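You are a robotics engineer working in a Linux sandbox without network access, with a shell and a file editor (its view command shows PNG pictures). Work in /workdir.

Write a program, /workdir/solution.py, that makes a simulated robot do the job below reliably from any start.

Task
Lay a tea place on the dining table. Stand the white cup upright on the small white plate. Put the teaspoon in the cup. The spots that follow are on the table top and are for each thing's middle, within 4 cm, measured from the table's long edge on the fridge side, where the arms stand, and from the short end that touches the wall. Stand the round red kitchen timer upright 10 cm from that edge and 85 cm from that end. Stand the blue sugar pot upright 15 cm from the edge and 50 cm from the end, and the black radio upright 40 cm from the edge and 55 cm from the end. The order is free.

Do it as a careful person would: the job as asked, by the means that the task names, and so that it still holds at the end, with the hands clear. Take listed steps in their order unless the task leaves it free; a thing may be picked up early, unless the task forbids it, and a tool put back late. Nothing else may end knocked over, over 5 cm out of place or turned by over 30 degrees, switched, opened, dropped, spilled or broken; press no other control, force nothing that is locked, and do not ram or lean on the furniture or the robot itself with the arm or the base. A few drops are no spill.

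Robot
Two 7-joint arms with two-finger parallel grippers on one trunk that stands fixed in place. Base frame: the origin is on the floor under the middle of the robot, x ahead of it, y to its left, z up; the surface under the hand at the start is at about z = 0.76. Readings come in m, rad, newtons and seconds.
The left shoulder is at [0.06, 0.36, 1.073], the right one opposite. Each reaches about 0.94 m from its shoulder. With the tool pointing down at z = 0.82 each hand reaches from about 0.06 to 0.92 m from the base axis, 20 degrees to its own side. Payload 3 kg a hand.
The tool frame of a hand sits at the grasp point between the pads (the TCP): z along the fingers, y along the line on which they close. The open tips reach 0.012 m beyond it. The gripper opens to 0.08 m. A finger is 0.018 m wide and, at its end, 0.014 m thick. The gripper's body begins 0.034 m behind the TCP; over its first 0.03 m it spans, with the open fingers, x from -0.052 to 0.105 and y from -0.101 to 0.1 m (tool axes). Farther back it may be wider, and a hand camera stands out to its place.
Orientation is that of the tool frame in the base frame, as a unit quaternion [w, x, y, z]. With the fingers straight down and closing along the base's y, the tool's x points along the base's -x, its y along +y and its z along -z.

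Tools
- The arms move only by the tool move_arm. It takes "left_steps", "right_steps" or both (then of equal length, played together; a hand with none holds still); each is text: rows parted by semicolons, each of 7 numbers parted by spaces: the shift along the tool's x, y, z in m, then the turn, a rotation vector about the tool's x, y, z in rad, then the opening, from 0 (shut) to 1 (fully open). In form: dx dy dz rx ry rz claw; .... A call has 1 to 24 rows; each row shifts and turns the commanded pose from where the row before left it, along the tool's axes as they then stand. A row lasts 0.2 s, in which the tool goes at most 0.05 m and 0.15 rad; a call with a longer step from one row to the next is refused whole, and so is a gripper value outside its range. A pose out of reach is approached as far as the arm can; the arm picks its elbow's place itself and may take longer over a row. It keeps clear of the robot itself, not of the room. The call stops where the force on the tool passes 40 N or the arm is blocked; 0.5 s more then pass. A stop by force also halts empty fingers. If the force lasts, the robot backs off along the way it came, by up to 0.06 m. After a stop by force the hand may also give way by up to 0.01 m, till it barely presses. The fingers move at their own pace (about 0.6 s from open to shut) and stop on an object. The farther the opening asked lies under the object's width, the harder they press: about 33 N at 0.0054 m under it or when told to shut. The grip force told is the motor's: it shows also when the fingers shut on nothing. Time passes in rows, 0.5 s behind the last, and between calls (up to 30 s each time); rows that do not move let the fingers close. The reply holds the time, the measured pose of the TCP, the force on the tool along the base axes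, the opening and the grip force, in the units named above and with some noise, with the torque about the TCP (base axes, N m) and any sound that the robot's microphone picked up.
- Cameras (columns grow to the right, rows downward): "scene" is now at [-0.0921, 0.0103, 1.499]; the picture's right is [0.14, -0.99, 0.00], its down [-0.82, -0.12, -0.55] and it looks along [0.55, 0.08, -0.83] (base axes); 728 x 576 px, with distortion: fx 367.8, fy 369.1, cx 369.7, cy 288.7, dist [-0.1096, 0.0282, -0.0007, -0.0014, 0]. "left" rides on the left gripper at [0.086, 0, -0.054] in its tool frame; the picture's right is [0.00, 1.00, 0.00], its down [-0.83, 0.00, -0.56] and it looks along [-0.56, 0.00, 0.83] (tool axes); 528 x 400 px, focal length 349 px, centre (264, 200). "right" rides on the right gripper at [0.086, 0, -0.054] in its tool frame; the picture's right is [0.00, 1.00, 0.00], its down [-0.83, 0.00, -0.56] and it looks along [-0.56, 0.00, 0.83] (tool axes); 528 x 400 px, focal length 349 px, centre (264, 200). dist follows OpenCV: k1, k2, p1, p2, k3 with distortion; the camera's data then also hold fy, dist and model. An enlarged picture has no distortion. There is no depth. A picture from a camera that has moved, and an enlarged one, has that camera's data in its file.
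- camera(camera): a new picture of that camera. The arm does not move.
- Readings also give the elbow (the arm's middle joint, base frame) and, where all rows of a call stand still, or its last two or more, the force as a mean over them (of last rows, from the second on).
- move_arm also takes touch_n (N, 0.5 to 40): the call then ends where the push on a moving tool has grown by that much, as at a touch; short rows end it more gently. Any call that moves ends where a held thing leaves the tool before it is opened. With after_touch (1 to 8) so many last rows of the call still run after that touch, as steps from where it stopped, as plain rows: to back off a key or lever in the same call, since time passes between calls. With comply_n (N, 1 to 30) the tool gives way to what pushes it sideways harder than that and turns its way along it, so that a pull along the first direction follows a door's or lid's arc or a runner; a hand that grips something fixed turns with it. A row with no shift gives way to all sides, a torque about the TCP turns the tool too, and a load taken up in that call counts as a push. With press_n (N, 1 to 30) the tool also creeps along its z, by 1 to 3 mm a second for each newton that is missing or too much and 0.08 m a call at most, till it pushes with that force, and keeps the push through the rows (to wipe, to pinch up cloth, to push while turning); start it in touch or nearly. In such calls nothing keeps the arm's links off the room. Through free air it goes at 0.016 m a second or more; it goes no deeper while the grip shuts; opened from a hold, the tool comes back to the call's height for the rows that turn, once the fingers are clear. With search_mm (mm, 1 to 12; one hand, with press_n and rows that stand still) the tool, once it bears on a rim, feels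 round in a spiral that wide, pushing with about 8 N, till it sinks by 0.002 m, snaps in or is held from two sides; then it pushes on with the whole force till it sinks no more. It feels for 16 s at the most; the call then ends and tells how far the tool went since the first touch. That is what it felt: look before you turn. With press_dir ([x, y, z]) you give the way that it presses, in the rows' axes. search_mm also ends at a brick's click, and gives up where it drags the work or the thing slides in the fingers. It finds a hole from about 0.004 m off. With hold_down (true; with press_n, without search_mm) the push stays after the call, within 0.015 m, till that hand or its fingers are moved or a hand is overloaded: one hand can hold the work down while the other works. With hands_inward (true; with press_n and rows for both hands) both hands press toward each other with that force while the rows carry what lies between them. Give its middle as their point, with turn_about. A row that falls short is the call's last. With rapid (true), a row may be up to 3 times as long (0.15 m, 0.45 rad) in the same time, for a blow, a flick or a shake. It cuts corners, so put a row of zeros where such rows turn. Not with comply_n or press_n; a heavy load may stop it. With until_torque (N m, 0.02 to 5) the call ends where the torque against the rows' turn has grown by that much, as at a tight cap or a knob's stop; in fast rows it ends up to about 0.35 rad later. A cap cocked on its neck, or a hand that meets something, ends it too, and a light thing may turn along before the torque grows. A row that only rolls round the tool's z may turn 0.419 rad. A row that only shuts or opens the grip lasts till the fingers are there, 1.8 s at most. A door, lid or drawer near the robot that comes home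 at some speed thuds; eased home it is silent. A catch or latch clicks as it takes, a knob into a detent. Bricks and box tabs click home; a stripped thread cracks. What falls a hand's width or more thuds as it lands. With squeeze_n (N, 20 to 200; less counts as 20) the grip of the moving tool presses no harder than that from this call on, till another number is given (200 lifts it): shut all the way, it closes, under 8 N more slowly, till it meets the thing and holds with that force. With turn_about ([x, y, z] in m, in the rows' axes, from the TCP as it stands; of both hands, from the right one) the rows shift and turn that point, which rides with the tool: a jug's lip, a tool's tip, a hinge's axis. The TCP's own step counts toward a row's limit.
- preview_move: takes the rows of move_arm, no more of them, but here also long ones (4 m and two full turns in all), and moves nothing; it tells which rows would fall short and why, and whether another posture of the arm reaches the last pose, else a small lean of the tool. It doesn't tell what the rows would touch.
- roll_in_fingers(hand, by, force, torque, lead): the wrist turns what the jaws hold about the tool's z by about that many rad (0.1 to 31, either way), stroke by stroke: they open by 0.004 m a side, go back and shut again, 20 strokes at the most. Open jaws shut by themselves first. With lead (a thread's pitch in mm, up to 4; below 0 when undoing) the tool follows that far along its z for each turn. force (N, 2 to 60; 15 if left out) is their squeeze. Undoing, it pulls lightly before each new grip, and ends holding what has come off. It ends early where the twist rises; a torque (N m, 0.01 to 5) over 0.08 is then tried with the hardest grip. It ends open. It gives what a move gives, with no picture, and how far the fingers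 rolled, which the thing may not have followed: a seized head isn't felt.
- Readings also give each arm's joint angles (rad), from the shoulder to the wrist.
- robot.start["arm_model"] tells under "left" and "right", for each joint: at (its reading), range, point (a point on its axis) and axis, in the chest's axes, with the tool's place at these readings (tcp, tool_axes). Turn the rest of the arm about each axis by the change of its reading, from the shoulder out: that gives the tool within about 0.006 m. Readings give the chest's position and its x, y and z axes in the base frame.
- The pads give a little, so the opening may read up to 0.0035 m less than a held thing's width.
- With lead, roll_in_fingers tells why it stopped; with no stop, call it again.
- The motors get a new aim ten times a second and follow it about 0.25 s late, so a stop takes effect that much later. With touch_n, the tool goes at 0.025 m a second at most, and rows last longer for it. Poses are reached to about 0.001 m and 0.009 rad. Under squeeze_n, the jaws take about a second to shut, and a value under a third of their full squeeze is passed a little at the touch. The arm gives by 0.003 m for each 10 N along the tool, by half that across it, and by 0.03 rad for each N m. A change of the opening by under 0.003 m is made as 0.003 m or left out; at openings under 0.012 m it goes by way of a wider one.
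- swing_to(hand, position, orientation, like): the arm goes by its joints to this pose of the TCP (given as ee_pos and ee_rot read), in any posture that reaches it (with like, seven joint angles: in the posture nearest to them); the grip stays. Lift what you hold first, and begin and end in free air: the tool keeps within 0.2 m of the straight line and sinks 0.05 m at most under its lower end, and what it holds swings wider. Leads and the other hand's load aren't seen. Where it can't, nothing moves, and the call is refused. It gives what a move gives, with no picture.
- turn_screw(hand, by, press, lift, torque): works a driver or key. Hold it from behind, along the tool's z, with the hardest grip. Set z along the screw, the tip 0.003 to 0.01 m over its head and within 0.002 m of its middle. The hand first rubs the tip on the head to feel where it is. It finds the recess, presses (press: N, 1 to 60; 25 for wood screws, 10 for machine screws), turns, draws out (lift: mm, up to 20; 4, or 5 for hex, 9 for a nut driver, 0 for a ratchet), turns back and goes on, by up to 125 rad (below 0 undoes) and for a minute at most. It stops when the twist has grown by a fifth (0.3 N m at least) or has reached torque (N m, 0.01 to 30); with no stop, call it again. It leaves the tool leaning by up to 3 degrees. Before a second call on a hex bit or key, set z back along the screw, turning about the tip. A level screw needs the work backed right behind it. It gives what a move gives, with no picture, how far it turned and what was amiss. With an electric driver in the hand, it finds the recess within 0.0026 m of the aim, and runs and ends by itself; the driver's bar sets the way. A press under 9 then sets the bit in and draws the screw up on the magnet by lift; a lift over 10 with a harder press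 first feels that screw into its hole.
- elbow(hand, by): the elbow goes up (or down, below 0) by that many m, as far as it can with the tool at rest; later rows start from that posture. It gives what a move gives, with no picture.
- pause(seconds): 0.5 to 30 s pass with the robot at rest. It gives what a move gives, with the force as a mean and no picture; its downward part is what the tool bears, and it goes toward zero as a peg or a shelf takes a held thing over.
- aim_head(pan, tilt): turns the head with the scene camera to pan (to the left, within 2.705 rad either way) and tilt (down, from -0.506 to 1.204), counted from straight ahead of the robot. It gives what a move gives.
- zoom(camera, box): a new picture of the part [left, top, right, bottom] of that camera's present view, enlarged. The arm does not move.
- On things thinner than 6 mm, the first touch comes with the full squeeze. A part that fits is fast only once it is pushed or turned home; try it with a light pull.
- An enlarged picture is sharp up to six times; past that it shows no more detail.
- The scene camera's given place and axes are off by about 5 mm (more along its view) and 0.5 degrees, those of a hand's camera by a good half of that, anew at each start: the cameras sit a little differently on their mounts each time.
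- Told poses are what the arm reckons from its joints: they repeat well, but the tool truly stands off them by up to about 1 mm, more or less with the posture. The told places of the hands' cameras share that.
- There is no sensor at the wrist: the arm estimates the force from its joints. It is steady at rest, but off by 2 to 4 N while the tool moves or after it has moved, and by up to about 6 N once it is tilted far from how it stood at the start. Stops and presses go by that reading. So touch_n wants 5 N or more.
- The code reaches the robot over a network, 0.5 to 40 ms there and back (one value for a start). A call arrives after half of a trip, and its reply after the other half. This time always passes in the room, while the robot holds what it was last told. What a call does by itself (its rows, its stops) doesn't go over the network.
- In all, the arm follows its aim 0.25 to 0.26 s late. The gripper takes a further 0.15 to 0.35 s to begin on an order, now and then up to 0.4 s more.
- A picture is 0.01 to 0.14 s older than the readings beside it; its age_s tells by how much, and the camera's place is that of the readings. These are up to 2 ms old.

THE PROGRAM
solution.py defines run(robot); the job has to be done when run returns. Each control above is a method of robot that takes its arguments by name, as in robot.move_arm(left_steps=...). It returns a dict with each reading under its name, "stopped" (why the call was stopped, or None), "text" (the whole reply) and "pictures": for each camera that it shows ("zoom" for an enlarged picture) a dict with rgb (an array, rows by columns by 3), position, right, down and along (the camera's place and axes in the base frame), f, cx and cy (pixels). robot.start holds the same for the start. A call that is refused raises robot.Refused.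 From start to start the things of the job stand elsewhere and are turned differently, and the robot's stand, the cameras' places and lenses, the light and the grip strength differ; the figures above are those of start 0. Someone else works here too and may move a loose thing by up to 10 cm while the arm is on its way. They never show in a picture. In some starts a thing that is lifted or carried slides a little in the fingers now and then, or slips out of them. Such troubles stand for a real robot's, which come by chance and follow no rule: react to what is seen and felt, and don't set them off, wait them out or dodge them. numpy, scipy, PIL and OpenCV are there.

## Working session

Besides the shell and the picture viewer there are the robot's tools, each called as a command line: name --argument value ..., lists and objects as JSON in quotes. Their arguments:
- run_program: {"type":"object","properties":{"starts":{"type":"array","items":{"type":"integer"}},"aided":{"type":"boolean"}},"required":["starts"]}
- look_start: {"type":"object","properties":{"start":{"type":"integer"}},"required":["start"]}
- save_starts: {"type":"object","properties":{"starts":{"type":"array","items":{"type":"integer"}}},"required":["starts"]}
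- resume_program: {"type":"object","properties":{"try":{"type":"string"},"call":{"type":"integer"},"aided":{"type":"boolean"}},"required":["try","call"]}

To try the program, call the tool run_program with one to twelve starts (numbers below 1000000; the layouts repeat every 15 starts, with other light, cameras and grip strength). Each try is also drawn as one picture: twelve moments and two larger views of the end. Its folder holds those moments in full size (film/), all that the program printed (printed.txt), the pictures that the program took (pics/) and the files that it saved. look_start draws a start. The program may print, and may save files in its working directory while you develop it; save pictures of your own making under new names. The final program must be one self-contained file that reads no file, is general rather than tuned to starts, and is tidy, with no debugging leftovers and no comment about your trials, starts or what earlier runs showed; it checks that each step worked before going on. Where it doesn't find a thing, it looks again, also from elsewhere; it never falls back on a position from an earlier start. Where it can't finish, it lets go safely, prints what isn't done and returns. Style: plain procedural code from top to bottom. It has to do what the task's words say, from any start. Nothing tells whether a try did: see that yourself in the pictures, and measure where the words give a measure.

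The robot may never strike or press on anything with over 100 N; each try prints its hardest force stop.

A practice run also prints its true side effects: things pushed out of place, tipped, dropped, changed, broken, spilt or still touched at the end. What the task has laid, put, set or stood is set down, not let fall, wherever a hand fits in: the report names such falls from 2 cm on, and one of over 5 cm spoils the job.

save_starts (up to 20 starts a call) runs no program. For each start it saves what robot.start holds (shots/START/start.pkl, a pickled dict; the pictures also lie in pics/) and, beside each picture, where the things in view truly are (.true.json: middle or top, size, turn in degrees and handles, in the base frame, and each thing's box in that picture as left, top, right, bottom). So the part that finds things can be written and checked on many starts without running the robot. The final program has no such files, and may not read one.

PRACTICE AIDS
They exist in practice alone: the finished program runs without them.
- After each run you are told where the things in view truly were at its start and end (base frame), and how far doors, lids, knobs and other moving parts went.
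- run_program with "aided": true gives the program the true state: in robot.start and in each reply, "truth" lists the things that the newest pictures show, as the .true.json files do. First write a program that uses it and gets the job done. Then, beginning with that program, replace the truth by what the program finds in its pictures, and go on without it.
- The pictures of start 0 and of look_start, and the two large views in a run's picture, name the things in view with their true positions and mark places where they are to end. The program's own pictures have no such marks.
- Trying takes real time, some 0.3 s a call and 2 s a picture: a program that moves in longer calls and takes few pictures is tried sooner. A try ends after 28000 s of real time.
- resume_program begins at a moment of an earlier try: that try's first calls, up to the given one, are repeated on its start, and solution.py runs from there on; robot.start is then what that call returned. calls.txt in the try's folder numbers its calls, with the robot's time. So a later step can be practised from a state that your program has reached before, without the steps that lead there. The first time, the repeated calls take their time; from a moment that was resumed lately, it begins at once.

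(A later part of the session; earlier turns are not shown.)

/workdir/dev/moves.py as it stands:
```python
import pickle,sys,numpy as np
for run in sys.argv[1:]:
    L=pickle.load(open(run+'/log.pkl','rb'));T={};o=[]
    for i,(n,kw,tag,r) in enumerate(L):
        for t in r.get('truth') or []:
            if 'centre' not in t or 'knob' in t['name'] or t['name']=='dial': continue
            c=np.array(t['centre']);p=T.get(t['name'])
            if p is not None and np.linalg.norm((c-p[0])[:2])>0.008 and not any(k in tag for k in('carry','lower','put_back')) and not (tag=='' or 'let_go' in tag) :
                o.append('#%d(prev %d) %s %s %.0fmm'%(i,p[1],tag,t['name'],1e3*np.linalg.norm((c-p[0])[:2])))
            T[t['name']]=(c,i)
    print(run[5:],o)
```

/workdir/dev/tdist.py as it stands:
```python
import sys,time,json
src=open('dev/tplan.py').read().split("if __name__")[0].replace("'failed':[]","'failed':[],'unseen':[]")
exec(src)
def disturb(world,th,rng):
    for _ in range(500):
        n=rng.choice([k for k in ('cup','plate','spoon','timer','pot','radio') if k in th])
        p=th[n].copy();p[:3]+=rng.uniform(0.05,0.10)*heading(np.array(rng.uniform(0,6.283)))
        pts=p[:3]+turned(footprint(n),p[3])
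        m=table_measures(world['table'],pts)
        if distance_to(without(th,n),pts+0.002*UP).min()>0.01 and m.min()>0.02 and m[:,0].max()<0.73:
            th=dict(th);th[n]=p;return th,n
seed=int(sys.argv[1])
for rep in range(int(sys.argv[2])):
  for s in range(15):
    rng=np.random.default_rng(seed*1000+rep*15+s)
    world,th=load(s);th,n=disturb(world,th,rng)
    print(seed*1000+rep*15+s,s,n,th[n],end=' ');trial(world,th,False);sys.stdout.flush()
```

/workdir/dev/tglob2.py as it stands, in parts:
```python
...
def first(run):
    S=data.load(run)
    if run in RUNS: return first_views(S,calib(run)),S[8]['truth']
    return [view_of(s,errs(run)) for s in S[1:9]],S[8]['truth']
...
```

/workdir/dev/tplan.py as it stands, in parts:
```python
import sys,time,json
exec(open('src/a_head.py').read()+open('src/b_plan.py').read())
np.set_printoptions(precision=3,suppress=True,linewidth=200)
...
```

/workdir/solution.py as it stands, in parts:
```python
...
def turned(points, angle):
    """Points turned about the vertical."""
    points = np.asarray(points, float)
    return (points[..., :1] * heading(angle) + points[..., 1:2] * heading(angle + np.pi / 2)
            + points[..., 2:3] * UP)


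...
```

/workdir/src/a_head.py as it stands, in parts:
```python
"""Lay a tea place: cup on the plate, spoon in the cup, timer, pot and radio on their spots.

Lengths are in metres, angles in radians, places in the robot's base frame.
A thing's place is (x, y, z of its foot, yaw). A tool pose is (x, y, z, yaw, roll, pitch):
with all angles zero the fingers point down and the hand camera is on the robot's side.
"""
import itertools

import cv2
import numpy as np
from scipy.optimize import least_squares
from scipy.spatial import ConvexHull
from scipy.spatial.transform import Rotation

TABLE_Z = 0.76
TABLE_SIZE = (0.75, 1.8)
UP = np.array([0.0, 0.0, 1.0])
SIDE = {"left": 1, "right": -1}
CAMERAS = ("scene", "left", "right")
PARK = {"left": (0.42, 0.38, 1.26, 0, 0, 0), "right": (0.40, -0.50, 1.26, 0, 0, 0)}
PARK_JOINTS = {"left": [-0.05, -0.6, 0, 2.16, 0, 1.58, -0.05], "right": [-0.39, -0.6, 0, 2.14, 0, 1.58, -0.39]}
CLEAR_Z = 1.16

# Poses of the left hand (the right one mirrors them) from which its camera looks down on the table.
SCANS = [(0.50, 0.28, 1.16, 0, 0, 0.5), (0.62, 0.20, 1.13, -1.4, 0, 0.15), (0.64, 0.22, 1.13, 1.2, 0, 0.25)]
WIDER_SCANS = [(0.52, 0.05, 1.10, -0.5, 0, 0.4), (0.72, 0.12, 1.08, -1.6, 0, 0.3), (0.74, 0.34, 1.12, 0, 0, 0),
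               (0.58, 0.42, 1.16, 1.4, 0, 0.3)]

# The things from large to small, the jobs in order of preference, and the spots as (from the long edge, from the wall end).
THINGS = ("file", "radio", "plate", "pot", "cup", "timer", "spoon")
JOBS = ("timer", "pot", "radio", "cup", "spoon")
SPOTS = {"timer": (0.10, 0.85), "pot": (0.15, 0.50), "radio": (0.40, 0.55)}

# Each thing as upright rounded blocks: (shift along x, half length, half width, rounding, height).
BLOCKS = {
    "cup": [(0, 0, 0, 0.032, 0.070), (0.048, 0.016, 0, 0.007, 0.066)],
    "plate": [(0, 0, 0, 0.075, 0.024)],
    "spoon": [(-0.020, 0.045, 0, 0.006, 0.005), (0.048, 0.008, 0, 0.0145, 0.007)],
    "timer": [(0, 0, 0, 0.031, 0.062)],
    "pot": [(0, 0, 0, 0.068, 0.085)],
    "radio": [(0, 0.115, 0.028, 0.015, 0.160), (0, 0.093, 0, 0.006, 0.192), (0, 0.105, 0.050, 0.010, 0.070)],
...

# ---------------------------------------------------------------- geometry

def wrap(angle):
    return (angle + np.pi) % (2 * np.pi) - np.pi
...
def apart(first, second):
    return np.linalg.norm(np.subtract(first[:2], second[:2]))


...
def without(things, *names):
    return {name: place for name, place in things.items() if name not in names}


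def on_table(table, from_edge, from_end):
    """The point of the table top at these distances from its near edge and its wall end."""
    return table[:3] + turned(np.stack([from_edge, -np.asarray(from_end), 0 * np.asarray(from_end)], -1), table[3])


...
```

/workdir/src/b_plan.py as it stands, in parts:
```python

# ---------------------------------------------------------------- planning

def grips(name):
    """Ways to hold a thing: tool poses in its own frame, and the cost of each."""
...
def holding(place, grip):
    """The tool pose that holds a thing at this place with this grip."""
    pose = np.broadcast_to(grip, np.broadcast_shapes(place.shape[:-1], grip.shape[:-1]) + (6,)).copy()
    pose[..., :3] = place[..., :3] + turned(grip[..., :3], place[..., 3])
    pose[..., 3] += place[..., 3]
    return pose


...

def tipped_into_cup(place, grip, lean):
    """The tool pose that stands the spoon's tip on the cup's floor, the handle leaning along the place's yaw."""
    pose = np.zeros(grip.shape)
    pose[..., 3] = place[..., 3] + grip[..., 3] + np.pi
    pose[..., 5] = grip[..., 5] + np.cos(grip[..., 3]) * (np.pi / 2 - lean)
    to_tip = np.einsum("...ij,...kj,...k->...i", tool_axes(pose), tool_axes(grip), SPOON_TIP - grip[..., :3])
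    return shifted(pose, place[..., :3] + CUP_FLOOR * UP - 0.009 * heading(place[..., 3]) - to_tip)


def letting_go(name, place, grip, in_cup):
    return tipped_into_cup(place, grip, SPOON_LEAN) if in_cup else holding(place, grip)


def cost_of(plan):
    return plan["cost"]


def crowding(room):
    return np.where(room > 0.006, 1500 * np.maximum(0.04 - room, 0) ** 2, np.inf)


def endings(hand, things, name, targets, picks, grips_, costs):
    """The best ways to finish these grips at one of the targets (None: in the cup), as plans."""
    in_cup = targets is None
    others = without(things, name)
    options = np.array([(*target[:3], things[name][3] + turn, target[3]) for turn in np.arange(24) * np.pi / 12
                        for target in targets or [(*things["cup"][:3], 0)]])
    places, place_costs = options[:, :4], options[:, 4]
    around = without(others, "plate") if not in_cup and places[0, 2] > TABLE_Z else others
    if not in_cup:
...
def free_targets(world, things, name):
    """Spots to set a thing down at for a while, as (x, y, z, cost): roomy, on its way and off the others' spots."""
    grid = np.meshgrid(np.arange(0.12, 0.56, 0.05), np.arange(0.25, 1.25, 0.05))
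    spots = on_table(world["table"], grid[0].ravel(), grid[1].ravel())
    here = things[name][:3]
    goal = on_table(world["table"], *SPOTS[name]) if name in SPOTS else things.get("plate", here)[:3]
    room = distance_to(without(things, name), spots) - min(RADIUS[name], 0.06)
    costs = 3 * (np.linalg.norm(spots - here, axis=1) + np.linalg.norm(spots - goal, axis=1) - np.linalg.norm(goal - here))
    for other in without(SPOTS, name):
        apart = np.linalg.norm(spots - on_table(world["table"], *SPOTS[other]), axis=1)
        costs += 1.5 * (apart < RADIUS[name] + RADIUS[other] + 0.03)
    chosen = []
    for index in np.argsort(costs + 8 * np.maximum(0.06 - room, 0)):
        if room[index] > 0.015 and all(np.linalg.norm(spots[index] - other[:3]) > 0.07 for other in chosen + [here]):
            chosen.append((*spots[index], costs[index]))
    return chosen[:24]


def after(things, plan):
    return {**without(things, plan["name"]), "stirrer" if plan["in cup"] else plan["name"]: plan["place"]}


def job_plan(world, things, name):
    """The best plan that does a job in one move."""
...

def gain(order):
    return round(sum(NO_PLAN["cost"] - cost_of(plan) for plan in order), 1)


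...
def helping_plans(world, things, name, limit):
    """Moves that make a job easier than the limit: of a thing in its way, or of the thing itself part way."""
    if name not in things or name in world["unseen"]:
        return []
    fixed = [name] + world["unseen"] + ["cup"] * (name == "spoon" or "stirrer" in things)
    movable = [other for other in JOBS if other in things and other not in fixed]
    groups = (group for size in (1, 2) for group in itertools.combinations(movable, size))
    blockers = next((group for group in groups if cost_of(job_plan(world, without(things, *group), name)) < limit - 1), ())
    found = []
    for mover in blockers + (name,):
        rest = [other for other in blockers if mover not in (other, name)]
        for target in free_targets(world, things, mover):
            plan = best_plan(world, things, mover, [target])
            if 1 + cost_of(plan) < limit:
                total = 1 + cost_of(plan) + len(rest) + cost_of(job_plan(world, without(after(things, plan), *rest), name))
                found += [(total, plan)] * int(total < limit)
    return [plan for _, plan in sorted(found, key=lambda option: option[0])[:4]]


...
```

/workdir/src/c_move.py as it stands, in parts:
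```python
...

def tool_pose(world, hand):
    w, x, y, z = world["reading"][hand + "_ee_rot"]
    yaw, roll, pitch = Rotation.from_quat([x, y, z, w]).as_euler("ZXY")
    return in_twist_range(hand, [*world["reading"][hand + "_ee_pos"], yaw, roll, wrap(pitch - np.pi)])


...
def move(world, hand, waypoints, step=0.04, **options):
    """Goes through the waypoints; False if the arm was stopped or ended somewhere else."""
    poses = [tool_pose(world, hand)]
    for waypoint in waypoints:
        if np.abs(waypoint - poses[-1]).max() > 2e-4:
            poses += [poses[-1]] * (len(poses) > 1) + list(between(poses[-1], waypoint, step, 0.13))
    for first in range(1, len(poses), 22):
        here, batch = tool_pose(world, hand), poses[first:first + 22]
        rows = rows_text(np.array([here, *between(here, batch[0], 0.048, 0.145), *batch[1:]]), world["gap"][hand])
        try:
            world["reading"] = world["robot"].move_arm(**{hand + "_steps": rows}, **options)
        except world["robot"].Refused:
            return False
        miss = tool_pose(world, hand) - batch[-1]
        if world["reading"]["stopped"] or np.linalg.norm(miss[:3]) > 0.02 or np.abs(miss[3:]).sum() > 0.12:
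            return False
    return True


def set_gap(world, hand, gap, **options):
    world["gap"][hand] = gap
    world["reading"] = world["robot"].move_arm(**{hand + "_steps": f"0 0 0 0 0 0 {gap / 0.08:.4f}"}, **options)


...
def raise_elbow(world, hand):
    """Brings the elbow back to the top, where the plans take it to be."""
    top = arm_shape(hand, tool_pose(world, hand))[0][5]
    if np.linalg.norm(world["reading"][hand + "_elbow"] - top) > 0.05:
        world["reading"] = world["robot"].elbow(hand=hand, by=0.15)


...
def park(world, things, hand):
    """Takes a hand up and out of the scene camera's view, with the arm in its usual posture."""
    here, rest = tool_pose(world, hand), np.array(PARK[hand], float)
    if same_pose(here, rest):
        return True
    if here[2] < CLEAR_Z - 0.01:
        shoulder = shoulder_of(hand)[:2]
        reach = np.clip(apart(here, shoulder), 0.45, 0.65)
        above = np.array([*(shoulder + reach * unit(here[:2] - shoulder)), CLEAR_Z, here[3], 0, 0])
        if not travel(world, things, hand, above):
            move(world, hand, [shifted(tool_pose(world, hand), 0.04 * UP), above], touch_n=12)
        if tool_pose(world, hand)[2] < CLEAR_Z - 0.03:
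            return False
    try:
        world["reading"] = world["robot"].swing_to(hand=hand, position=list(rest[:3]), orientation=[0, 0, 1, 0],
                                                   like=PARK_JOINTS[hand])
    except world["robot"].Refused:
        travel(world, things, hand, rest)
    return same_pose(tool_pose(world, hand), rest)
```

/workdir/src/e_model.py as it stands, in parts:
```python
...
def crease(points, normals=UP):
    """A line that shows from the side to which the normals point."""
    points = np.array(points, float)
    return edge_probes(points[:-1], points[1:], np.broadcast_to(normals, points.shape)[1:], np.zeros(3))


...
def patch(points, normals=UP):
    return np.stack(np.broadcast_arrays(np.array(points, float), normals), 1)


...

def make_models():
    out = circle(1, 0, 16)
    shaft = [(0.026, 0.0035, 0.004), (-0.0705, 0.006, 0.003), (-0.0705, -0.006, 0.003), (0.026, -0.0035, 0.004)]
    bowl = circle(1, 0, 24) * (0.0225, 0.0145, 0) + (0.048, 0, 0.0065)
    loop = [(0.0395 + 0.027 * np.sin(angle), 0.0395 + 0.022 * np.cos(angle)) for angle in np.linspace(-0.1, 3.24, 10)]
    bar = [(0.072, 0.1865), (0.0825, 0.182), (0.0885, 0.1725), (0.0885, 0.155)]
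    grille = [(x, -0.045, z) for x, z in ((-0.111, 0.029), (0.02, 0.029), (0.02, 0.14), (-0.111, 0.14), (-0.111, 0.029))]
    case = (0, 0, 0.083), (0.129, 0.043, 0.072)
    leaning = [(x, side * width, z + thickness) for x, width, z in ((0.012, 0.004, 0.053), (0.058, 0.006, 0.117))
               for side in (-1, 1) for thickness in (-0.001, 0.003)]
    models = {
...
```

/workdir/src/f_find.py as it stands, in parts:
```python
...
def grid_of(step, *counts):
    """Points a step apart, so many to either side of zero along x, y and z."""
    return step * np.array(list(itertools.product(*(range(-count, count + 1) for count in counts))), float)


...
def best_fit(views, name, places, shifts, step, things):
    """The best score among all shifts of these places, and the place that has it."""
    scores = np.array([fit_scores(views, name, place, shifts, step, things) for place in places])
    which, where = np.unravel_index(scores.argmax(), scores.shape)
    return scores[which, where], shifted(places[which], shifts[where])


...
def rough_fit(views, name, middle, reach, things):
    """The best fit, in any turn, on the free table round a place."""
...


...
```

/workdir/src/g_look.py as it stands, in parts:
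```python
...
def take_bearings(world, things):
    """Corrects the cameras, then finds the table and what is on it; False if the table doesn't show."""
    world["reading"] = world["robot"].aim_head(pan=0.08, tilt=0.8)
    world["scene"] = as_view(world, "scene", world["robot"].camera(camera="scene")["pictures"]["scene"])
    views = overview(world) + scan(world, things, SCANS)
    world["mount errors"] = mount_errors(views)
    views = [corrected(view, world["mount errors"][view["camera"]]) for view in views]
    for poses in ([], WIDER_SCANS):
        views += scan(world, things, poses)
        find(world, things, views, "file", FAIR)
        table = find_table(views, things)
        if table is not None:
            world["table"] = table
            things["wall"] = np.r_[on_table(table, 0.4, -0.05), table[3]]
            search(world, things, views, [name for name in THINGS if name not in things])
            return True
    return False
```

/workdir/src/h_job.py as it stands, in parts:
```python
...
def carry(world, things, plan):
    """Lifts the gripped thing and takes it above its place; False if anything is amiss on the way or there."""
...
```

```bash
cd /workdir && cat dev/tdist1.txt | cut -c1-200; pgrep -af tdist; grep -E "PLAN|UNSURE|MOVED|reach_for|carry|PUT BACK|search|STOP|FAILED|NO$" runs/017_start24/out.txt | cut -c1-210; python dev/moves.py runs/017_start24 runs/017_start25
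```

```text
1000 0 plate [ 0.559 -0.124  0.76   1.588] timer:l1.8 cup:r0.4 spoon:l0.8 pot:r0.0 radio:r1.3 | left: [] 13s
1001 1 radio [ 0.752 -0.16   0.76  -1.745] timer:l0.2 pot:r0.0 cup:r0.5 spoon:l1.8 radio:r1.0 | left: [] 11s
1002 2 timer [ 0.821  0.275  0.76  -0.908] timer:l0.2 pot:r0.0 cup:r0.5 spoon:l2.3 radio:r1.1 | left: [] 15s
1003 3 plate [ 0.375 -0.133  0.76   2.827] cup:l0.3 spoon:l1.1 pot:r0.0 radio:r0.8 | left: ['timer'] 23s
1004 4 cup [ 0.415 -0.301  0.76  -1.78 ] timer:r0.3 pot:l0.0 cup:r0.5 spoon:l0.9 radio:r1.4 | left: [] 10s
1005 5 cup [ 0.578 -0.276  0.76  -0.209] timer:l0.1 cup:r0.4 spoon:l0.9 pot:r0.1 radio:r1.3 | left: [] 7s
1006 6 timer [0.707 0.477 0.76  0.   ] timer:l2.8 pot:r0.0 cup:r0.5 spoon:l4.1 radio:r1.1 | left: [] 15s
1007 7 cup [ 0.415 -0.414  0.76   2.059] timer:l1.2 cup:r0.5 spoon:l2.2 pot:r0.0 radio:r1.1 | left: [] 11s
1008 8 spoon [0.628 0.328 0.76  1.571] radio:r0.1 timer:l0.4 pot:l0.3 radio:l1.6 cup:r0.4 pot:l1.8 radio:l1.5 spoon:l1.1 pot:l0.0 radio:l0.7 | left: [] 63s
1009 9 pot [0.573 0.43  0.76  1.396] radio:r0.6 cup:l1.5 spoon:l0.4 pot:l0.0 timer:l0.1 radio:l1.9^0.10 | left: [] 26s
1010 10 pot [0.506 0.293 0.76  1.641] cup:l0.3 spoon:l1.9 radio:r1.1 timer:r1.7^0.07 pot:l0.1 | left: [] 11s
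1011 11 plate [ 0.562  0.036  0.76  -1.763] timer:l2.5 cup:r0.5 spoon:r2.6 pot:r1.6 radio:r2.0 | left: [] 15s
1012 12 pot [ 0.383  0.323  0.76  -1.99 ] cup:l0.5 timer:l0.2 spoon:r1.4 pot:r0.0 radio:r0.8 | left: [] 21s
1013 13 pot [0.419 0.224 0.76  1.815] timer:l0.6 cup:r0.4 spoon:l1.3 pot:l0.0 radio:r1.1 | left: [] 21s
1014 14 timer [0.85  0.327 0.76  2.653] timer:l0.9 cup:l0.9 radio:l2.8 spoon:l1.2 pot:l0.0 | left: [] 21s
1015 0 timer [0.61  0.359 0.76  3.107] timer:l0.1 cup:r0.4 spoon:l0.9 pot:r0.0 radio:r1.3 | left: [] 17s
1016 1 timer [0.606 0.287 0.76  1.571] cup:r0.4 timer:l0.9 pot:r0.0 spoon:l1.8 radio:r1.0 | left: [] 24s
1017 2 spoon [0.596 0.433 0.76  0.175] timer:l0.2 pot:r0.0 radio:r1.1 cup:r0.5 | left: ['spoon'] 14s
1018 3 pot [0.416 0.327 0.76  0.297] cup:l0.3 spoon:l1.5 pot:l0.1 timer:l0.9 radio:r0.8 | left: [] 24s
1019 4 plate [0.411 0.042 0.76  3.089] cup:r0.4 timer:r0.5 spoon:l0.9 radio:r1.4 | left: ['pot'] 29s
1020 5 radio [ 0.872 -0.3    0.76  -1.833] timer:l0.1 cup:r0.4 spoon:l0.9 pot:r0.1 radio:r1.3 | left: [] 7s
1021 6 plate [ 0.543  0.     0.76  -1.588] timer:l0.5 pot:r0.0 cup:r0.5 spoon:l4.3 radio:r1.1 | left: [] 14s
1022 7 radio [ 0.722 -0.139  0.76   1.885] timer:l1.2 cup:r0.6 spoon:l3.4 pot:r0.0 radio:r1.0 | left: [] 19s
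1023 8 plate [ 0.717 -0.067  0.76  -1.623] radio:r2.2 timer:l2.3^0.14 radio:l0.1 cup:r0.4 spoon:l1.7 pot:l0.0 | left: [] 51s
1024 9 timer [0.647 0.408 0.76  0.995] radio:r0.6 cup:l1.5 spoon:l0.4 pot:l0.0 timer:l0.2 radio:l1.9^0.10 | left: [] 27s
1025 10 timer [ 0.571  0.157  0.76  -2.862] cup:l0.3 timer:r0.8^0.07 pot:l0.0 spoon:l1.9 radio:r1.1 | left: [] 13s
1026 11 plate [ 0.497 -0.062  0.76  -1.763] cup:r0.4 timer:l3.0 spoon:r1.9 pot:r0.0 radio:r1.2 | left: [] 15s
1027 12 timer [ 0.487  0.311  0.76  -1.693] cup:l0.5 timer:l1.5 spoon:r1.5 pot:r0.0 radio:r0.8 | left: [] 11s
1028 13 timer [0.545 0.223 0.76  1.885] timer:r1.6 cup:r0.4 spoon:l1.3 pot:r0.0 radio:r1.1 | left: [] 11s
1029 14 timer [0.873 0.402 0.76  2.653] timer:l1.7 cup:l0.9 radio:l2.8 spoon:l1.2 pot:l0.0 | left: [] 10s
1030 0 spoon [0.58  0.142 0.76  1.571] timer:l1.3 cup:r0.4 spoon:l0.8 pot:r0.0 radio:r1.3 | left: [] 10s
1031 1 radio [ 0.682 -0.29   0.76  -1.745] timer:l0.2 radio:r1.0 cup:r0.4 spoon:l2.1 pot:r0.0 | left: [] 11s
1032 2 spoon [0.62  0.379 0.76  0.175] timer:l0.2 pot:r0.0 cup:r0.5 spoon:l1.4 radio:r1.1 | left: [] 13s
1033 3 timer [ 0.61   0.238  0.76  -3.124] cup:l0.3 timer:l0.5 spoon:l1.5 pot:r0.0 radio:r0.8 | left: [] 14s
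1034 4 timer [0.49  0.205 0.76  0.593] cup:l0.4 timer:r0.9 pot:l0.0 spoon:l0.9 radio:r1.4 | left: [] 10s
1035 5 plate [ 0.436 -0.049  0.76  -1.431] cup:r0.4 spoon:l0.6 pot:l0.0 radio:r1.3 | left: ['timer'] 14s
1036 6 spoon [ 0.551  0.384  0.76  -2.059] timer:l0.6 pot:r0.0 radio:r1.1 cup:r0.5 | left: ['spoon'] 8s
1037 7 spoon [0.574 0.273 0.76  0.698] timer:l1.2 radio:r1.1 cup:r0.5 pot:l1.7 spoon:r1.2 pot:l0.0 | left: [] 41s
1038 8 plate [ 0.572 -0.04   0.76  -1.623] radio:r0.1 timer:l2.2 cup:r0.9^0.07 spoon:l1.2 pot:l0.0 radio:l1.3 | left: [] 46s
1039 9 timer [0.62  0.337 0.76  0.995] radio:r0.6 cup:l1.5 spoon:l1.1 radio:l0.8 timer:l1.9 pot:l0.0 | left: [] 23s
1040 10 timer [ 0.414  0.208  0.76  -2.862] cup:l0.3 timer:l2.4 pot:l0.0 spoon:l1.9 radio:r1.1 | left: [] 12s
1041 11 radio [ 0.855 -0.31   0.76   3.107] timer:l2.8 cup:r0.5 spoon:r2.1 pot:r0.0 radio:r1.0 | left: [] 10s
1042 12 timer [ 0.622  0.348  0.76  -1.693] cup:l0.5 timer:l0.1 spoon:r1.5 pot:r0.0 radio:r0.8 | left: [] 13s
1043 13 plate [ 0.656 -0.005  0.76   1.937] pot:r1.2 timer:l0.6 cup:r0.4 | left: ['radio', 'spoon'] 8s
1044 14 plate [0.628 0.065 0.76  3.054] timer:l0.4 cup:l1.4 radio:l3.1 spoon:l1.2 pot:l0.0 | left: [] 22s
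1045 0 pot [ 0.418  0.186  0.76  -2.967] timer:l1.3 pot:l1.7 radio:r1.3 cup:r0.4 spoon:l2.2 | left: [] 8s
1046 1 cup [ 0.394 -0.442  0.76  -1.972] timer:l0.2 pot:r0.0 cup:r0.5 spoon:l1.8 radio:r1.0 | left: [] 10s
1047 2 cup [ 0.395 -0.24   0.76  -1.745] pot:r0.0 cup:r0.4 timer:l0.2 spoon:l2.3 radio:r1.1 | left: [] 17s
1048 3 timer [ 0.579  0.29   0.76  -3.124] cup:l0.3 timer:l0.5 spoon:l1.5 pot:r0.0 radio:r0.8 | left: [] 12s
1049 4 radio [ 0.888 -0.175  0.76   0.838] cup:l0.4 timer:r0.4 pot:l0.0 spoon:l0.9 radio:r1.3 | left: [] 9s
1050 5 spoon [0.558 0.204 0.76  2.827] timer:l0.1 cup:r0.4 spoon:l0.9 pot:r0.1 radio:r1.3 | left: [] 6s
1051 6 cup [ 0.624 -0.306  0.76   2.356] timer:l0.6 pot:r0.0 cup:r0.5 spoon:l4.1 radio:r1.1 | left: [] 13s
1052 7 timer [0.707 0.463 0.76  1.134] timer:l2.0 cup:r0.5 spoon:l2.2 pot:r0.0 radio:r1.1 | left: [] 12s
1053 8 plate [ 0.668 -0.074  0.76  -1.623] radio:r2.1 timer:l2.3^0.14 radio:l0.1 cup:r0.4 spoon:l1.9 pot:l0.0 | left: [] 49s
1054 9 plate [ 0.707 -0.038  0.76   3.037] radio:r0.6 cup:l1.1 spoon:l0.3 radio:l1.1 timer:l0.4 pot:l0.0 | left: [] 36s
1055 10 spoon [ 0.597  0.347  0.76  -2.67 ] cup:l0.3 timer:l0.7 pot:l0.0 spoon:l1.8 radio:r1.1 | left: [] 7s
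1056 11 radio [ 0.89  -0.327  0.76   3.107] timer:l2.8 cup:r0.5 spoon:r2.1 pot:r0.0 radio:r1.2 | left: [] 10s
1057 12 radio [ 0.752 -0.103  0.76   1.676] cup:l0.5 timer:l0.1 spoon:r1.5 pot:r0.0 radio:r0.8 | left: [] 14s
1058 13 radio [ 0.783 -0.265  0.76   0.925] timer:l1.3 cup:r0.4 spoon:l1.3 pot:r0.0 radio:r1.1 | left: [] 9s
1059 14 timer [0.726 0.401 0.76  2.653] timer:l2.4 cup:l0.9 radio:l2.8 spoon:l1.2 pot:l0.0 | left: [] 11s
  37.6   search ['radio', 'plate', 'pot', 'cup', 'timer', 'spoon'] unseen [] (67s)
  37.6 choose PLAN radio right cost 0.53 pick [ 0.758 -0.293  0.946  0.279  0.     0.   ] put [ 0.605 -0.24   0.946  0.279  0.     0.   ] rise 0.025 (15s)
  76.9 reach_for True [0.7609, -0.2942, 0.9457] F[-0.4, -0.2, 0.0] gap 0.0399 grip 0.0 (4s)
  82.5   #35 STOP stopped in row 2 (right hand): the held thing left the tool; the commanded pose is now the measured one
  82.5 carry False [0.7608, -0.2952, 0.9715] F[0.3, -0.4, 0.5] gap 0.0 grip 7.8 
  88.2 choose PLAN radio right cost 0.54 pick [ 0.76  -0.3    0.946  0.252  0.     0.   ] put [ 0.605 -0.24   0.946  0.514  0.     0.   ] rise 0.025 (13s)
 110.8 reach_for True [0.7616, -0.3004, 0.9463] F[-2.3, -0.9, -1.0] gap 0.0399 grip 0.0 (3s)
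 117.4   #54 STOP stopped in row 5 (right hand): the held thing left the tool; the commanded pose is now the measured one
 117.4 carry False [0.6645, -0.2626, 0.9713] F[-1.2, 0.8, 0.9] gap 0.0 grip 3.3 
 122.5   confirm radio UNSURE 
 152.4   search ['radio'] unseen [] (38s)
 152.4 choose PLAN radio right cost 0.45 pick [ 0.712 -0.285  0.946  0.354  0.     0.   ] put [ 0.605 -0.29   0.946  0.354  0.     0.   ] rise 0.025 (16s)
 190.4 reach_for True [0.7133, -0.2852, 0.9456] F[-1.7, -0.3, 0.2] gap 0.0399 grip 0.1 (4s)
 198.1 carry True [0.605, -0.2901, 0.9718] F[-2.4, 1.3, -9.7] gap 0.0117 grip 17.8 
 201.3   #93 STOP stopped in row 7 (right hand): the force on the tool changed by as much as was asked; the commanded pose now l
 207.4 choose PLAN cup right cost 1.44 pick [ 0.494 -0.142  0.817  0.122  0.    -0.3  ] put [ 0.798 -0.048  0.822  0.384  0.    -0.3  ] rise 0.045 (4s)
 222.5 reach_for True [0.4924, -0.1426, 0.8176] F[-0.4, -0.1, -0.3] gap 0.0797 grip 0.1 (3s)
 232.5 carry True [0.7972, -0.0484, 0.8615] F[-2.2, -0.9, -2.5] gap 0.0656 grip 19.1 
 235.4   #118 STOP stopped in row 7 (right hand): the force on the tool changed by as much as was asked; the commanded pose now l
 242.8   confirm cup UNSURE 
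 275.8   search ['cup'] unseen [] 
 275.8 choose PLAN spoon left cost 0.39 pick [ 0.597  0.201  0.775 -0.266  0.     0.5  ] put [ 0.819 -0.06   0.878 -0.527  0.    -0.671] rise 0.025 
 288.9 reach_for True [0.5973, 0.2017, 0.7748] F[0.7, 1.7, 1.0] gap 0.0303 grip 0.0 (3s)
 295.9   #153 STOP stopped in row 9 (left hand): the held thing left the tool; the commanded pose is now the measured one
 295.9 carry False [0.7122, 0.1237, 0.8874] F[-1.7, 1.1, -0.1] gap 0.0 grip 20.0 
 302.0   confirm cup UNSURE 
 302.0   confirm spoon UNSURE 
 335.2   search ['cup', 'spoon'] unseen [] (18s)
 335.2 choose PLAN spoon left cost 1.54 pick [ 0.737  0.116  0.774 -0.52   0.     0.2  ] put [ 0.821 -0.06   0.877 -0.52   0.    -0.971] rise 0.025 (5s)
 365.1 reach_for True [0.7382, 0.1145, 0.7738] F[-0.4, 0.7, 1.3] gap 0.0298 grip 0.1 (3s)
 373.5 carry True [0.8208, -0.06, 0.9678] F[-2.0, 1.4, -2.3] gap 0.0099 grip 28.7 
 419.7   search ['spoon'] unseen [] (16s)
 419.7 choose PLAN radio left cost 1.34 pick [ 0.605 -0.293  0.948  0.354 -0.45  -0.15 ] put [ 0.785  0.21   0.948  0.877 -0.45  -0.15 ] rise 0.025 
 448.0 reach_for True [0.6066, -0.2944, 0.9473] F[-1.7, 1.3, 0.3] gap 0.0399 grip 0.0 (4s)
 461.8 carry True [0.7861, 0.2099, 0.9739] F[-1.1, 0.3, -10.6] gap 0.0117 grip 17.5 
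 465.1   #232 STOP stopped in row 7 (left hand): the force on the tool changed by as much as was asked; the commanded pose now li
 472.7 choose PLAN timer left cost 0.10 pick [ 0.69   0.362  0.792 -1.047  0.     0.   ] put [ 0.485 -0.09   0.792 -1.047  0.     0.   ] rise 0.025 
 483.2 reach_for True [0.6895, 0.3616, 0.7914] F[-0.4, 0.2, 0.7] gap 0.0799 grip 0.2 
 494.0 carry True [0.4869, -0.0899, 0.8173] F[0.1, 1.3, -2.1] gap 0.0612 grip 16.3 
 496.8   #256 STOP stopped in row 7 (left hand): the force on the tool changed by as much as was asked; the commanded pose now li
 503.9 choose PLAN pot left cost 0.02 pick [ 0.493  0.347  0.824 -0.262  0.     0.   ] put [ 0.518  0.198  0.824 -0.262  0.     0.   ] rise 0.025 
 511.9 reach_for True [0.4935, 0.3468, 0.8236] F[-0.2, 1.5, 0.4] gap 0.0399 grip 0.1 
 518.1 carry True [0.5178, 0.198, 0.8487] F[-1.2, 2.2, -3.9] gap 0.0071 grip 28.2 
 521.5   #280 STOP stopped in row 7 (left hand): the force on the tool changed by as much as was asked; the commanded pose now li
 527.6 choose NO PLAN 
017_start24 []
017_start25 []
```

```bash
cd /workdir && grep -E "PLAN|UNSURE|MOVED|reach_for|carry|PUT BACK|search|STOP|FAILED|NO$|sits" runs/017_start25/out.txt | cut -c1-210
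```

```text
  35.5   search ['radio', 'plate', 'pot', 'cup', 'timer', 'spoon'] unseen [] (69s)
  35.5 choose PLAN cup left cost 0.32 pick [ 0.446 -0.165  0.808 -0.698  0.     0.   ] put [ 0.457  0.     0.813 -0.698  0.     0.   ] rise 0.045 (5s)
  75.1 reach_for True [0.4461, -0.1636, 0.8079] F[0.2, -0.7, 0.9] gap 0.08 grip 0.0 (3s)
  80.8   sits_well True [0.804, 0.875] 
  82.9 carry True [0.4574, 0.001, 0.853] F[0.2, -0.1, -2.1] gap 0.0634 grip 17.1 
  86.1   #43 STOP stopped in row 7 (left hand): the force on the tool changed by as much as was asked; the commanded pose now li
  92.1 choose PLAN timer left cost 1.06 pick [ 0.488  0.154  0.792 -2.094  0.     0.   ] put [ 0.435 -0.138  0.792 -1.047  0.     0.   ] rise 0.045 (4s)
 105.8 reach_for True [0.4888, 0.155, 0.792] F[1.3, -1.3, 2.0] gap 0.08 grip 0.1 
 111.2   sits_well True [0.805, 0.84] 
 113.0   #63 STOP stopped in row 5 (left hand): the held thing left the tool; the commanded pose is now the measured one
 113.0 carry False [0.5552, 0.0641, 0.8362] F[-0.5, -1.2, -1.1] gap 0.0439 grip 0.1 
 115.6 put_back PUT BACK 
 121.7   confirm timer UNSURE 
 153.0   search ['timer'] unseen [] 
 153.0 choose PLAN spoon left cost 1.80 pick [ 0.694  0.4    0.774 -2.662  0.    -0.2  ] put [ 0.436  0.022  0.891 -0.829  0.     0.971] rise 0.025 (3s)
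 167.2 reach_for True [0.6934, 0.3989, 0.7739] F[-0.5, -1.0, 0.3] gap 0.0316 grip 0.0 (3s)
 174.5   #100 STOP stopped in row 6 (left hand): the held thing left the tool; the commanded pose is now the measured one
 174.5 carry False [0.6603, 0.365, 0.8434] F[0.6, -0.9, 0.4] gap 0.0 grip 22.4 
 182.1   confirm spoon UNSURE 
 213.3   search ['spoon'] unseen [] (16s)
 213.3 choose PLAN radio right cost 1.16 pick [ 0.681 -0.286  0.948  1.731 -0.45   0.   ] put [ 0.734  0.163  0.948  2.254 -0.45   0.   ] rise 0.025 (3s)
 240.7 reach_for True [0.6812, -0.2867, 0.9469] F[1.0, 2.4, 1.0] gap 0.04 grip 0.0 (4s)
 251.1 carry True [0.7352, 0.163, 0.9737] F[0.8, 1.2, -9.9] gap 0.0118 grip 19.0 
 254.6   #139 STOP stopped in row 7 (right hand): the force on the tool changed by as much as was asked; the commanded pose now l
 261.2 choose PLAN timer right cost 0.17 pick [0.493 0.182 0.792 1.309 0.    0.   ] put [ 0.435 -0.138  0.792  1.309  0.     0.   ] rise 0.025 
 276.2 reach_for True [0.4934, 0.1791, 0.7923] F[1.5, 3.2, -0.6] gap 0.0798 grip 0.0 
 281.5   sits_well True [0.785, 0.82] 
 287.9 carry True [0.4346, -0.1365, 0.8164] F[3.7, 1.4, -2.3] gap 0.0616 grip 17.3 
 291.1   #165 STOP stopped in row 7 (right hand): the force on the tool changed by as much as was asked; the commanded pose now l
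 298.4 choose PLAN spoon left cost 2.25 pick [ 0.682  0.389  0.772 -2.376  0.     0.   ] put [ 0.429  0.016  0.891 -0.543  0.     1.171] rise 0.025 
 310.1 reach_for True [0.6819, 0.3882, 0.7721] F[-0.9, 0.1, -0.1] gap 0.0306 grip 0.0 
 323.7 carry True [0.4291, 0.0165, 0.9806] F[-3.0, -2.6, -1.2] gap 0.0111 grip 24.8 
 369.9   search ['spoon'] unseen [] (17s)
 369.9 choose PLAN pot right cost 0.07 pick [0.471 0.275 0.824 0.524 0.    0.   ] put [0.517 0.156 0.824 0.524 0.    0.   ] rise 0.025 
 397.4 reach_for True [0.4708, 0.2735, 0.8238] F[1.9, 1.7, -0.4] gap 0.0399 grip 0.0 
 403.3   sits_well True [0.778, 0.87] 
 405.3 carry True [0.5167, 0.1557, 0.8492] F[2.6, 2.9, -4.3] gap 0.0048 grip 25.2 
 409.4   #231 STOP stopped in row 7 (right hand): the force on the tool changed by as much as was asked; the commanded pose now l
 417.0 choose NO PLAN 
```

```bash
cd /workdir && cp -r src src_bak_pre_tidy && python - <<'E'
import re
def sub(f,a,b,n=1):
    s=open(f).read()
    assert s.count(a)>=1,(f,a)
    assert n==0 or s.count(a)==n,(f,a,s.count(a))
    open(f,'w').write(s.replace(a,b))
s=open('src/a_head.py').read()
rest=s[s.index('\n\n# ---------------------------------------------------------------- geometry'):]
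head='''"""Lay a tea place: cup on the plate, spoon in the cup, timer, pot and radio on their spots.

The program finds the table and the things by fitting models of their shapes to the cameras' pictures. Then it
plans one move, makes it and looks again, till the pictures show that nothing is left to do.

Lengths are in metres, angles in radians, places in the robot's base frame.
A thing's place is (x, y, z of its foot, yaw). A tool pose is (x, y, z, yaw, roll, pitch): with all angles zero
the fingers point down and the hand camera is on the robot's side. A grip is a tool pose in a thing's own frame.
"things" holds the places by name, "world" all else that is known: the last readings, the table, what has failed.
The "file" is the recipe file that stands on the table; the "stirrer" is the spoon once it leans in the cup.
"""
import itertools

import cv2
import numpy as np
from scipy.optimize import least_squares
from scipy.spatial import ConvexHull
from scipy.spatial.transform import Rotation

# The things from large to small, the jobs in order of preference, and the spots (from the long edge, from the wall).
THINGS = ("file", "radio", "plate", "pot", "cup", "timer", "spoon")
JOBS = ("timer", "pot", "radio", "cup", "spoon")
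SPOTS = {"timer": (0.10, 0.85), "pot": (0.15, 0.50), "radio": (0.40, 0.55)}
MOST_MOVES = 24
NO_PLAN = {"cost": 10.0}

# The robot: its sides and cameras, where the hands wait, and the height from which they pass over everything.
TABLE_Z = 0.76
UP = np.array([0.0, 0.0, 1.0])
SIDE = {"left": 1, "right": -1}
CAMERAS = ("scene", "left", "right")
PARK = {"left": (0.42, 0.38, 1.26, 0, 0, 0), "right": (0.40, -0.50, 1.26, 0, 0, 0)}
PARK_JOINTS = {"left": [-0.05, -0.6, 0, 2.16, 0, 1.58, -0.05], "right": [-0.39, -0.6, 0, 2.14, 0, 1.58, -0.39]}
CLEAR_Z = 1.16

# Poses of the left hand (the right one mirrors them) from which its camera looks down on the table.
SCANS = [(0.50, 0.28, 1.16, 0, 0, 0.5), (0.62, 0.20, 1.13, -1.4, 0, 0.15), (0.64, 0.22, 1.13, 1.2, 0, 0.25)]
WIDER_SCANS = [(0.52, 0.05, 1.10, -0.5, 0, 0.4), (0.72, 0.12, 1.08, -1.6, 0, 0.3), (0.74, 0.34, 1.12, 0, 0, 0),
               (0.58, 0.42, 1.16, 1.4, 0, 0.3)]

# Each thing as upright rounded blocks: (shift along x, half length, half width, rounding, height).
BLOCKS = {
    "cup": [(0, 0, 0, 0.032, 0.070), (0.048, 0.016, 0, 0.007, 0.066)],
    "plate": [(0, 0, 0, 0.075, 0.024)],
    "spoon": [(-0.020, 0.045, 0, 0.006, 0.005), (0.048, 0.008, 0, 0.0145, 0.007)],
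    "timer": [(0, 0, 0, 0.031, 0.062)],
    "pot": [(0, 0, 0, 0.068, 0.085)],
    "radio": [(0, 0.115, 0.028, 0.015, 0.160), (0, 0.093, 0, 0.006, 0.192), (0, 0.105, 0.050, 0.010, 0.070)],
    "file": [(0, 0.110, 0.040, 0, 0.310)],
    "stirrer": [(0.028, 0.028, 0, 0.028, 0.130)],
    "wall": [(0, 1.5, 0.05, 0, 1.5)],
}
RADIUS = {"cup": 0.06, "plate": 0.075, "spoon": 0.07, "timer": 0.031, "pot": 0.068, "radio": 0.13}
PLATE_FLOOR = 0.005
CUP_FLOOR = 0.007
SPOON_TIP = np.array([0.0705, 0, 0.004])
SPOON_LEAN = 0.40

# Fitting: the score from which a fit is good, the share of it that is still fair, the steps of a fine search,
# and for things that are not round the arm that turns such a step into an angle.
GOOD_FIT = {"file": 0.34, "radio": 0.24, "pot": 0.24, "plate": 0.22, "cup": 0.27, "timer": 0.28, "spoon": 0.33,
            "handle": 0.15, "stirrer": 0.2}
FAIR = 0.7
FINE_STEPS = (0.0025, 0.0012, 0.0006)
TURN_ARM = {"spoon": 0.06, "radio": 0.11, "file": 0.11, "long edge": 0.6}

# Gripping: how far from the grip the hand stops to look, first and last, and the least lift for a carry.
HOVER = 0.09
NEAR = {"cup": 0.045, "timer": 0.05, "pot": 0.042, "radio": 0.035, "spoon": 0.025}
LIFT = 0.025

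# The finger gap on the way to a thing, the squeeze in newtons, and what the gap reads with the thing and without.
OPEN_GAP = {"cup": 0.08, "timer": 0.08, "pot": 0.04, "radio": 0.04, "spoon": 0.03}
SQUEEZE = {"cup": 20, "timer": 20, "pot": 30, "radio": 20, "spoon": 30}
HELD_GAP = {"cup": (0.056, 0.068), "timer": (0.054, 0.066), "pot": (0.0008, 0.012),
            "radio": (0.005, 0.018), "spoon": (0.002, 0.015)}
EMPTY_GAP = 0.0008
'''
open('src/a_head.py','w').write(head+rest)
b='src/b_plan.py'
sub(b,'def endings(hand, things, name, targets, picks, grips_, costs):','def endings(hand, things, name, targets, picks, all_grips, costs):')
sub(b,'grips_[','all_grips[',0)
sub(b,'''    costs = 3 * (np.linalg.norm(spots - here, axis=1) + np.linalg.norm(spots - goal, axis=1) - np.linalg.norm(goal - here))
    for other in without(SPOTS, name):
        apart = np.linalg.norm(spots - on_table(world["table"], *SPOTS[other]), axis=1)
        costs += 1.5 * (apart < RADIUS[name] + RADIUS[other] + 0.03)
''','''    costs = 3 * (apart(spots, here) + apart(spots, goal) - apart(goal, here))
    for other in without(SPOTS, name):
        costs += 1.5 * (apart(spots, on_table(world["table"], *SPOTS[other])) < RADIUS[name] + RADIUS[other] + 0.03)
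''')
sub(b,'all(np.linalg.norm(spots[index] - other[:3]) > 0.07 for other in chosen + [here])','all(apart(spots[index], other) > 0.07 for other in chosen + [here])')
sub('src/a_head.py','''    return np.linalg.norm(np.subtract(first[:2], second[:2]))''','''    """The level distance between places."""
    return np.linalg.norm(np.asarray(first)[..., :2] - np.asarray(second)[..., :2], axis=-1)''')
sub(b,'''    blockers = next((group for group in groups if cost_of(job_plan(world, without(things, *group), name)) < limit - 1), ())
''','''    blockers = next((group for group in groups
                     if cost_of(job_plan(world, without(things, *group), name)) < limit - 1), ())
''')
sub(b,'''                total = 1 + cost_of(plan) + len(rest) + cost_of(job_plan(world, without(after(things, plan), *rest), name))
                found += [(total, plan)] * int(total < limit)
    return [plan for _, plan in sorted(found, key=lambda option: option[0])[:4]]''','''                job = job_plan(world, without(after(things, plan), *rest), name)
                found.append((1 + cost_of(plan) + len(rest) + cost_of(job), plan))
    return [plan for total, plan in sorted(found, key=lambda option: option[0])[:4] if total < limit]''')
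sub(b,'''def crowding(room):
''','''def crowding(room):
    """The cost of having so little room."""
''')
sub(b,'''def after(things, plan):
''','''def after(things, plan):
    """The things as they will stand after a move."""
''')
sub(b,'''def gain(order):
''','''def gain(order):
    """What an order of plans is worth: the more jobs and the cheaper, the more."""
''')
sub(b,'''def letting_go(name, place, grip, in_cup):
    return tipped_into_cup(place, grip, SPOON_LEAN) if in_cup else holding(place, grip)


''','')
sub(b,'letting_go(name, places[where], all_grips[which], in_cup)','(tipped_into_cup if in_cup else holding)(places[where], all_grips[which])')
sub(b,'def tipped_into_cup(place, grip, lean):','def tipped_into_cup(place, grip):')
sub(b,'(np.pi / 2 - lean)','(np.pi / 2 - SPOON_LEAN)')
sub(b,'''# ---------------------------------------------------------------- planning
''','''# ---------------------------------------------------------------- planning
# A plan names a thing, a hand and a grip, the tool poses at which it picks and puts, the ways to them and a cost.
''')
c='src/c_move.py'
sub(c,'''def tool_pose(world, hand):''','''def command(world, control, **arguments):
    """Calls one of the robot's moves and keeps its readings; False if it is refused."""
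    try:
        world["reading"] = getattr(world["robot"], control)(**arguments)
    except world["robot"].Refused:
        return False
    return True


def tool_pose(world, hand):''')
sub(c,'''        try:
            world["reading"] = world["robot"].move_arm(**{hand + "_steps": rows}, **options)
        except world["robot"].Refused:
            return False
        miss = tool_pose(world, hand) - batch[-1]
        if world["reading"]["stopped"] or np.linalg.norm(miss[:3]) > 0.02 or np.abs(miss[3:]).sum() > 0.12:
''','''        if not command(world, "move_arm", **{hand + "_steps": rows}, **options) or world["reading"]["stopped"]:
            return False
        miss = tool_pose(world, hand) - batch[-1]
        if np.linalg.norm(miss[:3]) > 0.02 or np.abs(miss[3:]).sum() > 0.12:
''')
sub(c,'''    world["reading"] = world["robot"].move_arm(**{hand + "_steps": f"0 0 0 0 0 0 {gap / 0.08:.4f}"}, **options)''','''    command(world, "move_arm", **{hand + "_steps": f"0 0 0 0 0 0 {gap / 0.08:.4f}"}, **options)''')
sub(c,'''        world["reading"] = world["robot"].elbow(hand=hand, by=0.15)''','''        command(world, "elbow", hand=hand, by=0.15)''')
sub(c,'''    try:
        world["reading"] = world["robot"].swing_to(hand=hand, position=list(rest[:3]), orientation=[0, 0, 1, 0],
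                                                   like=PARK_JOINTS[hand])
    except world["robot"].Refused:
        travel''','''    if not command(world, "swing_to", hand=hand, position=list(rest[:3]), orientation=[0, 0, 1, 0],
                   like=PARK_JOINTS[hand]):
        travel''')
sub('src/g_look.py','''    world["reading"] = world["robot"].aim_head(pan=0.08, tilt=0.8)''','''    command(world, "aim_head", pan=0.08, tilt=0.8)''')
E
cat src/[a-h]_*.py | awk 'length>120{print NR": "$0}'; python -m pyflakes --version 2>/dev/null; python -m pylint --version 2>/dev/null | head -1
```

```text
755:         probes += [(start + (k + 0.5) / count * (end - start), (end - start) / count, first, second) for k in range(count)]
809:     return {"edge": [crease([start, end])], "wood": [patch(line - 0.005 * inward)], "dark": [patch(line + 0.008 * inward)]}
818:     grille = [(x, -0.045, z) for x, z in ((-0.111, 0.029), (0.02, 0.029), (0.02, 0.14), (-0.111, 0.14), (-0.111, 0.029))]
908:         rgb = cv2.resize(view["rgb"].astype(np.float32), None, fx=1 / shrink, fy=1 / shrink, interpolation=cv2.INTER_AREA)
1033:     rough = sorted((rough_fit(views, name, np.r_[on_table(table, *tile), 0], 0.08, things) for tile in tiles), key=score_of)
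1043:         end_score, corner = best_fit(views, "wall end", [corner], turned(grid_of(step, 0, count, 0), corner[3]), step, things)
1221:     neighbours = [other for other in THINGS[1:] if other in without(things, name) and apart(now[other], plan["place"]) < 0.3]
```

```bash
cd /workdir && cat > dev/sub.py <<'E'
def sub(f,a,b,n=1):
    f='src/'+f if '/' not in f else f
    s=open(f).read()
    assert s.count(a)>=1,(f,a)
    assert n==0 or s.count(a)==n,(f,a,s.count(a))
    open(f,'w').write(s.replace(a,b))
E
python - <<'E'
exec(open('dev/sub.py').read())
e='e_model.py';f='f_find.py';h='h_job.py'
sub(e,'''        probes += [(start + (k + 0.5) / count * (end - start), (end - start) / count, first, second) for k in range(count)]
''','''        stretch = (end - start) / count
        probes += [(start + (k + 0.5) * stretch, stretch, first, second) for k in range(count)]
''')
sub(e,'''    return {"edge": [crease([start, end])], "wood": [patch(line - 0.005 * inward)], "dark": [patch(line + 0.008 * inward)]}''','''    return {"edge": [crease([start, end])], "wood": [patch(line - 0.005 * inward)],
            "dark": [patch(line + 0.008 * inward)]}''')
sub(e,'''    grille = [(x, -0.045, z) for x, z in ((-0.111, 0.029), (0.02, 0.029), (0.02, 0.14), (-0.111, 0.14), (-0.111, 0.029))]''','''    grille = [(x, -0.045, z) for x, z in zip((-0.111, 0.02, 0.02, -0.111, -0.111), (0.029, 0.029, 0.14, 0.14, 0.029))]''')
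sub(e,'''def make_models():
''','''def make_models():
    """For each thing and each cue (a kind of edge or a colour), its probes."""
''')
sub(f,'''        rgb = cv2.resize(view["rgb"].astype(np.float32), None, fx=1 / shrink, fy=1 / shrink, interpolation=cv2.INTER_AREA)''','''        rgb = cv2.resize(view["rgb"].astype(np.float32), None, None, 1 / shrink, 1 / shrink, cv2.INTER_AREA)''')
sub(f,'''    rough = sorted((rough_fit(views, name, np.r_[on_table(table, *tile), 0], 0.08, things) for tile in tiles), key=score_of)
''','''    rough = [rough_fit(views, name, np.r_[on_table(table, *tile), 0], 0.08, things) for tile in tiles]
    rough.sort(key=score_of)
''')
sub(f,'''        end_score, corner = best_fit(views, "wall end", [corner], turned(grid_of(step, 0, count, 0), corner[3]), step, things)
''','''        along_edge = turned(grid_of(step, 0, count, 0), corner[3])
        end_score, corner = best_fit(views, "wall end", [corner], along_edge, step, things)
''')
sub(h,'''    neighbours = [other for other in THINGS[1:] if other in without(things, name) and apart(now[other], plan["place"]) < 0.3]
''','''    neighbours = [other for other in without(things, name)
                  if other in THINGS[1:] and apart(things[other], plan["place"]) < 0.3]
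''')
E
cat src/[a-h]_*.py > solution.py; awk 'length>120{print NR": "$0}' solution.py; wc -l solution.py
python - <<'E'
import ast,re
s=open('/workdir/solution.py').read()
t=ast.parse(s)
names=[n.name for n in t.body if isinstance(n,ast.FunctionDef)]+[n.targets[0].id for n in t.body if isinstance(n,ast.Assign)]
for n in names:
    if len(re.findall(r'\b'+n+r'\b',s))<2: print('unused',n)
fn={n.name for n in t.body if isinstance(n,ast.FunctionDef)}
for f in t.body:
    if isinstance(f,ast.FunctionDef):
        loc={x.id for x in ast.walk(f) if isinstance(x,ast.Name) and isinstance(x.ctx,ast.Store)}|{a.arg for a in f.args.args}
        used={x.id for x in ast.walk(f) if isinstance(x,ast.Name) and isinstance(x.ctx,ast.Load)}
        if loc&fn: print('shadow',f.name,loc&fn)
        if loc-used-{'_'}: print('unused local',f.name,loc-used-{'_'})
E
OMP_NUM_THREADS=1 python dev/tdist.py 1 1 2>&1 | head -5; python -c "
import cv2,numpy as np
a=np.random.rand(400,528,3).astype(np.float32)
print(np.abs(cv2.resize(a,None,None,.25,.25,cv2.INTER_AREA)-cv2.resize(a,None,fx=.25,fy=.25,interpolation=cv2.INTER_AREA)).max())"
```

```text
1328 solution.py
unused run
shadow grips {'circle'}
shadow shared_spots {'patch'}
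1000 0 plate [ 0.559 -0.124  0.76   1.588] timer:l1.8 cup:r0.4 spoon:l0.8 pot:r0.0 radio:r1.3 | left: [] 12s
1001 1 radio [ 0.752 -0.16   0.76  -1.745] timer:l0.2 pot:r0.0 cup:r0.5 spoon:l1.8 radio:r1.0 | left: [] 10s
1002 2 timer [ 0.821  0.275  0.76  -0.908] timer:l0.2 pot:r0.0 cup:r0.5 spoon:l2.3 radio:r1.1 | left: [] 14s
1003 3 plate [ 0.375 -0.133  0.76   2.827] cup:l0.3 spoon:l1.1 pot:r0.0 radio:r0.8 | left: ['timer'] 19s
1004 4 cup [ 0.415 -0.301  0.76  -1.78 ] timer:r0.3 pot:l0.0 cup:r0.5 spoon:l0.9 radio:r1.4 | left: [] 9s
0.0
```

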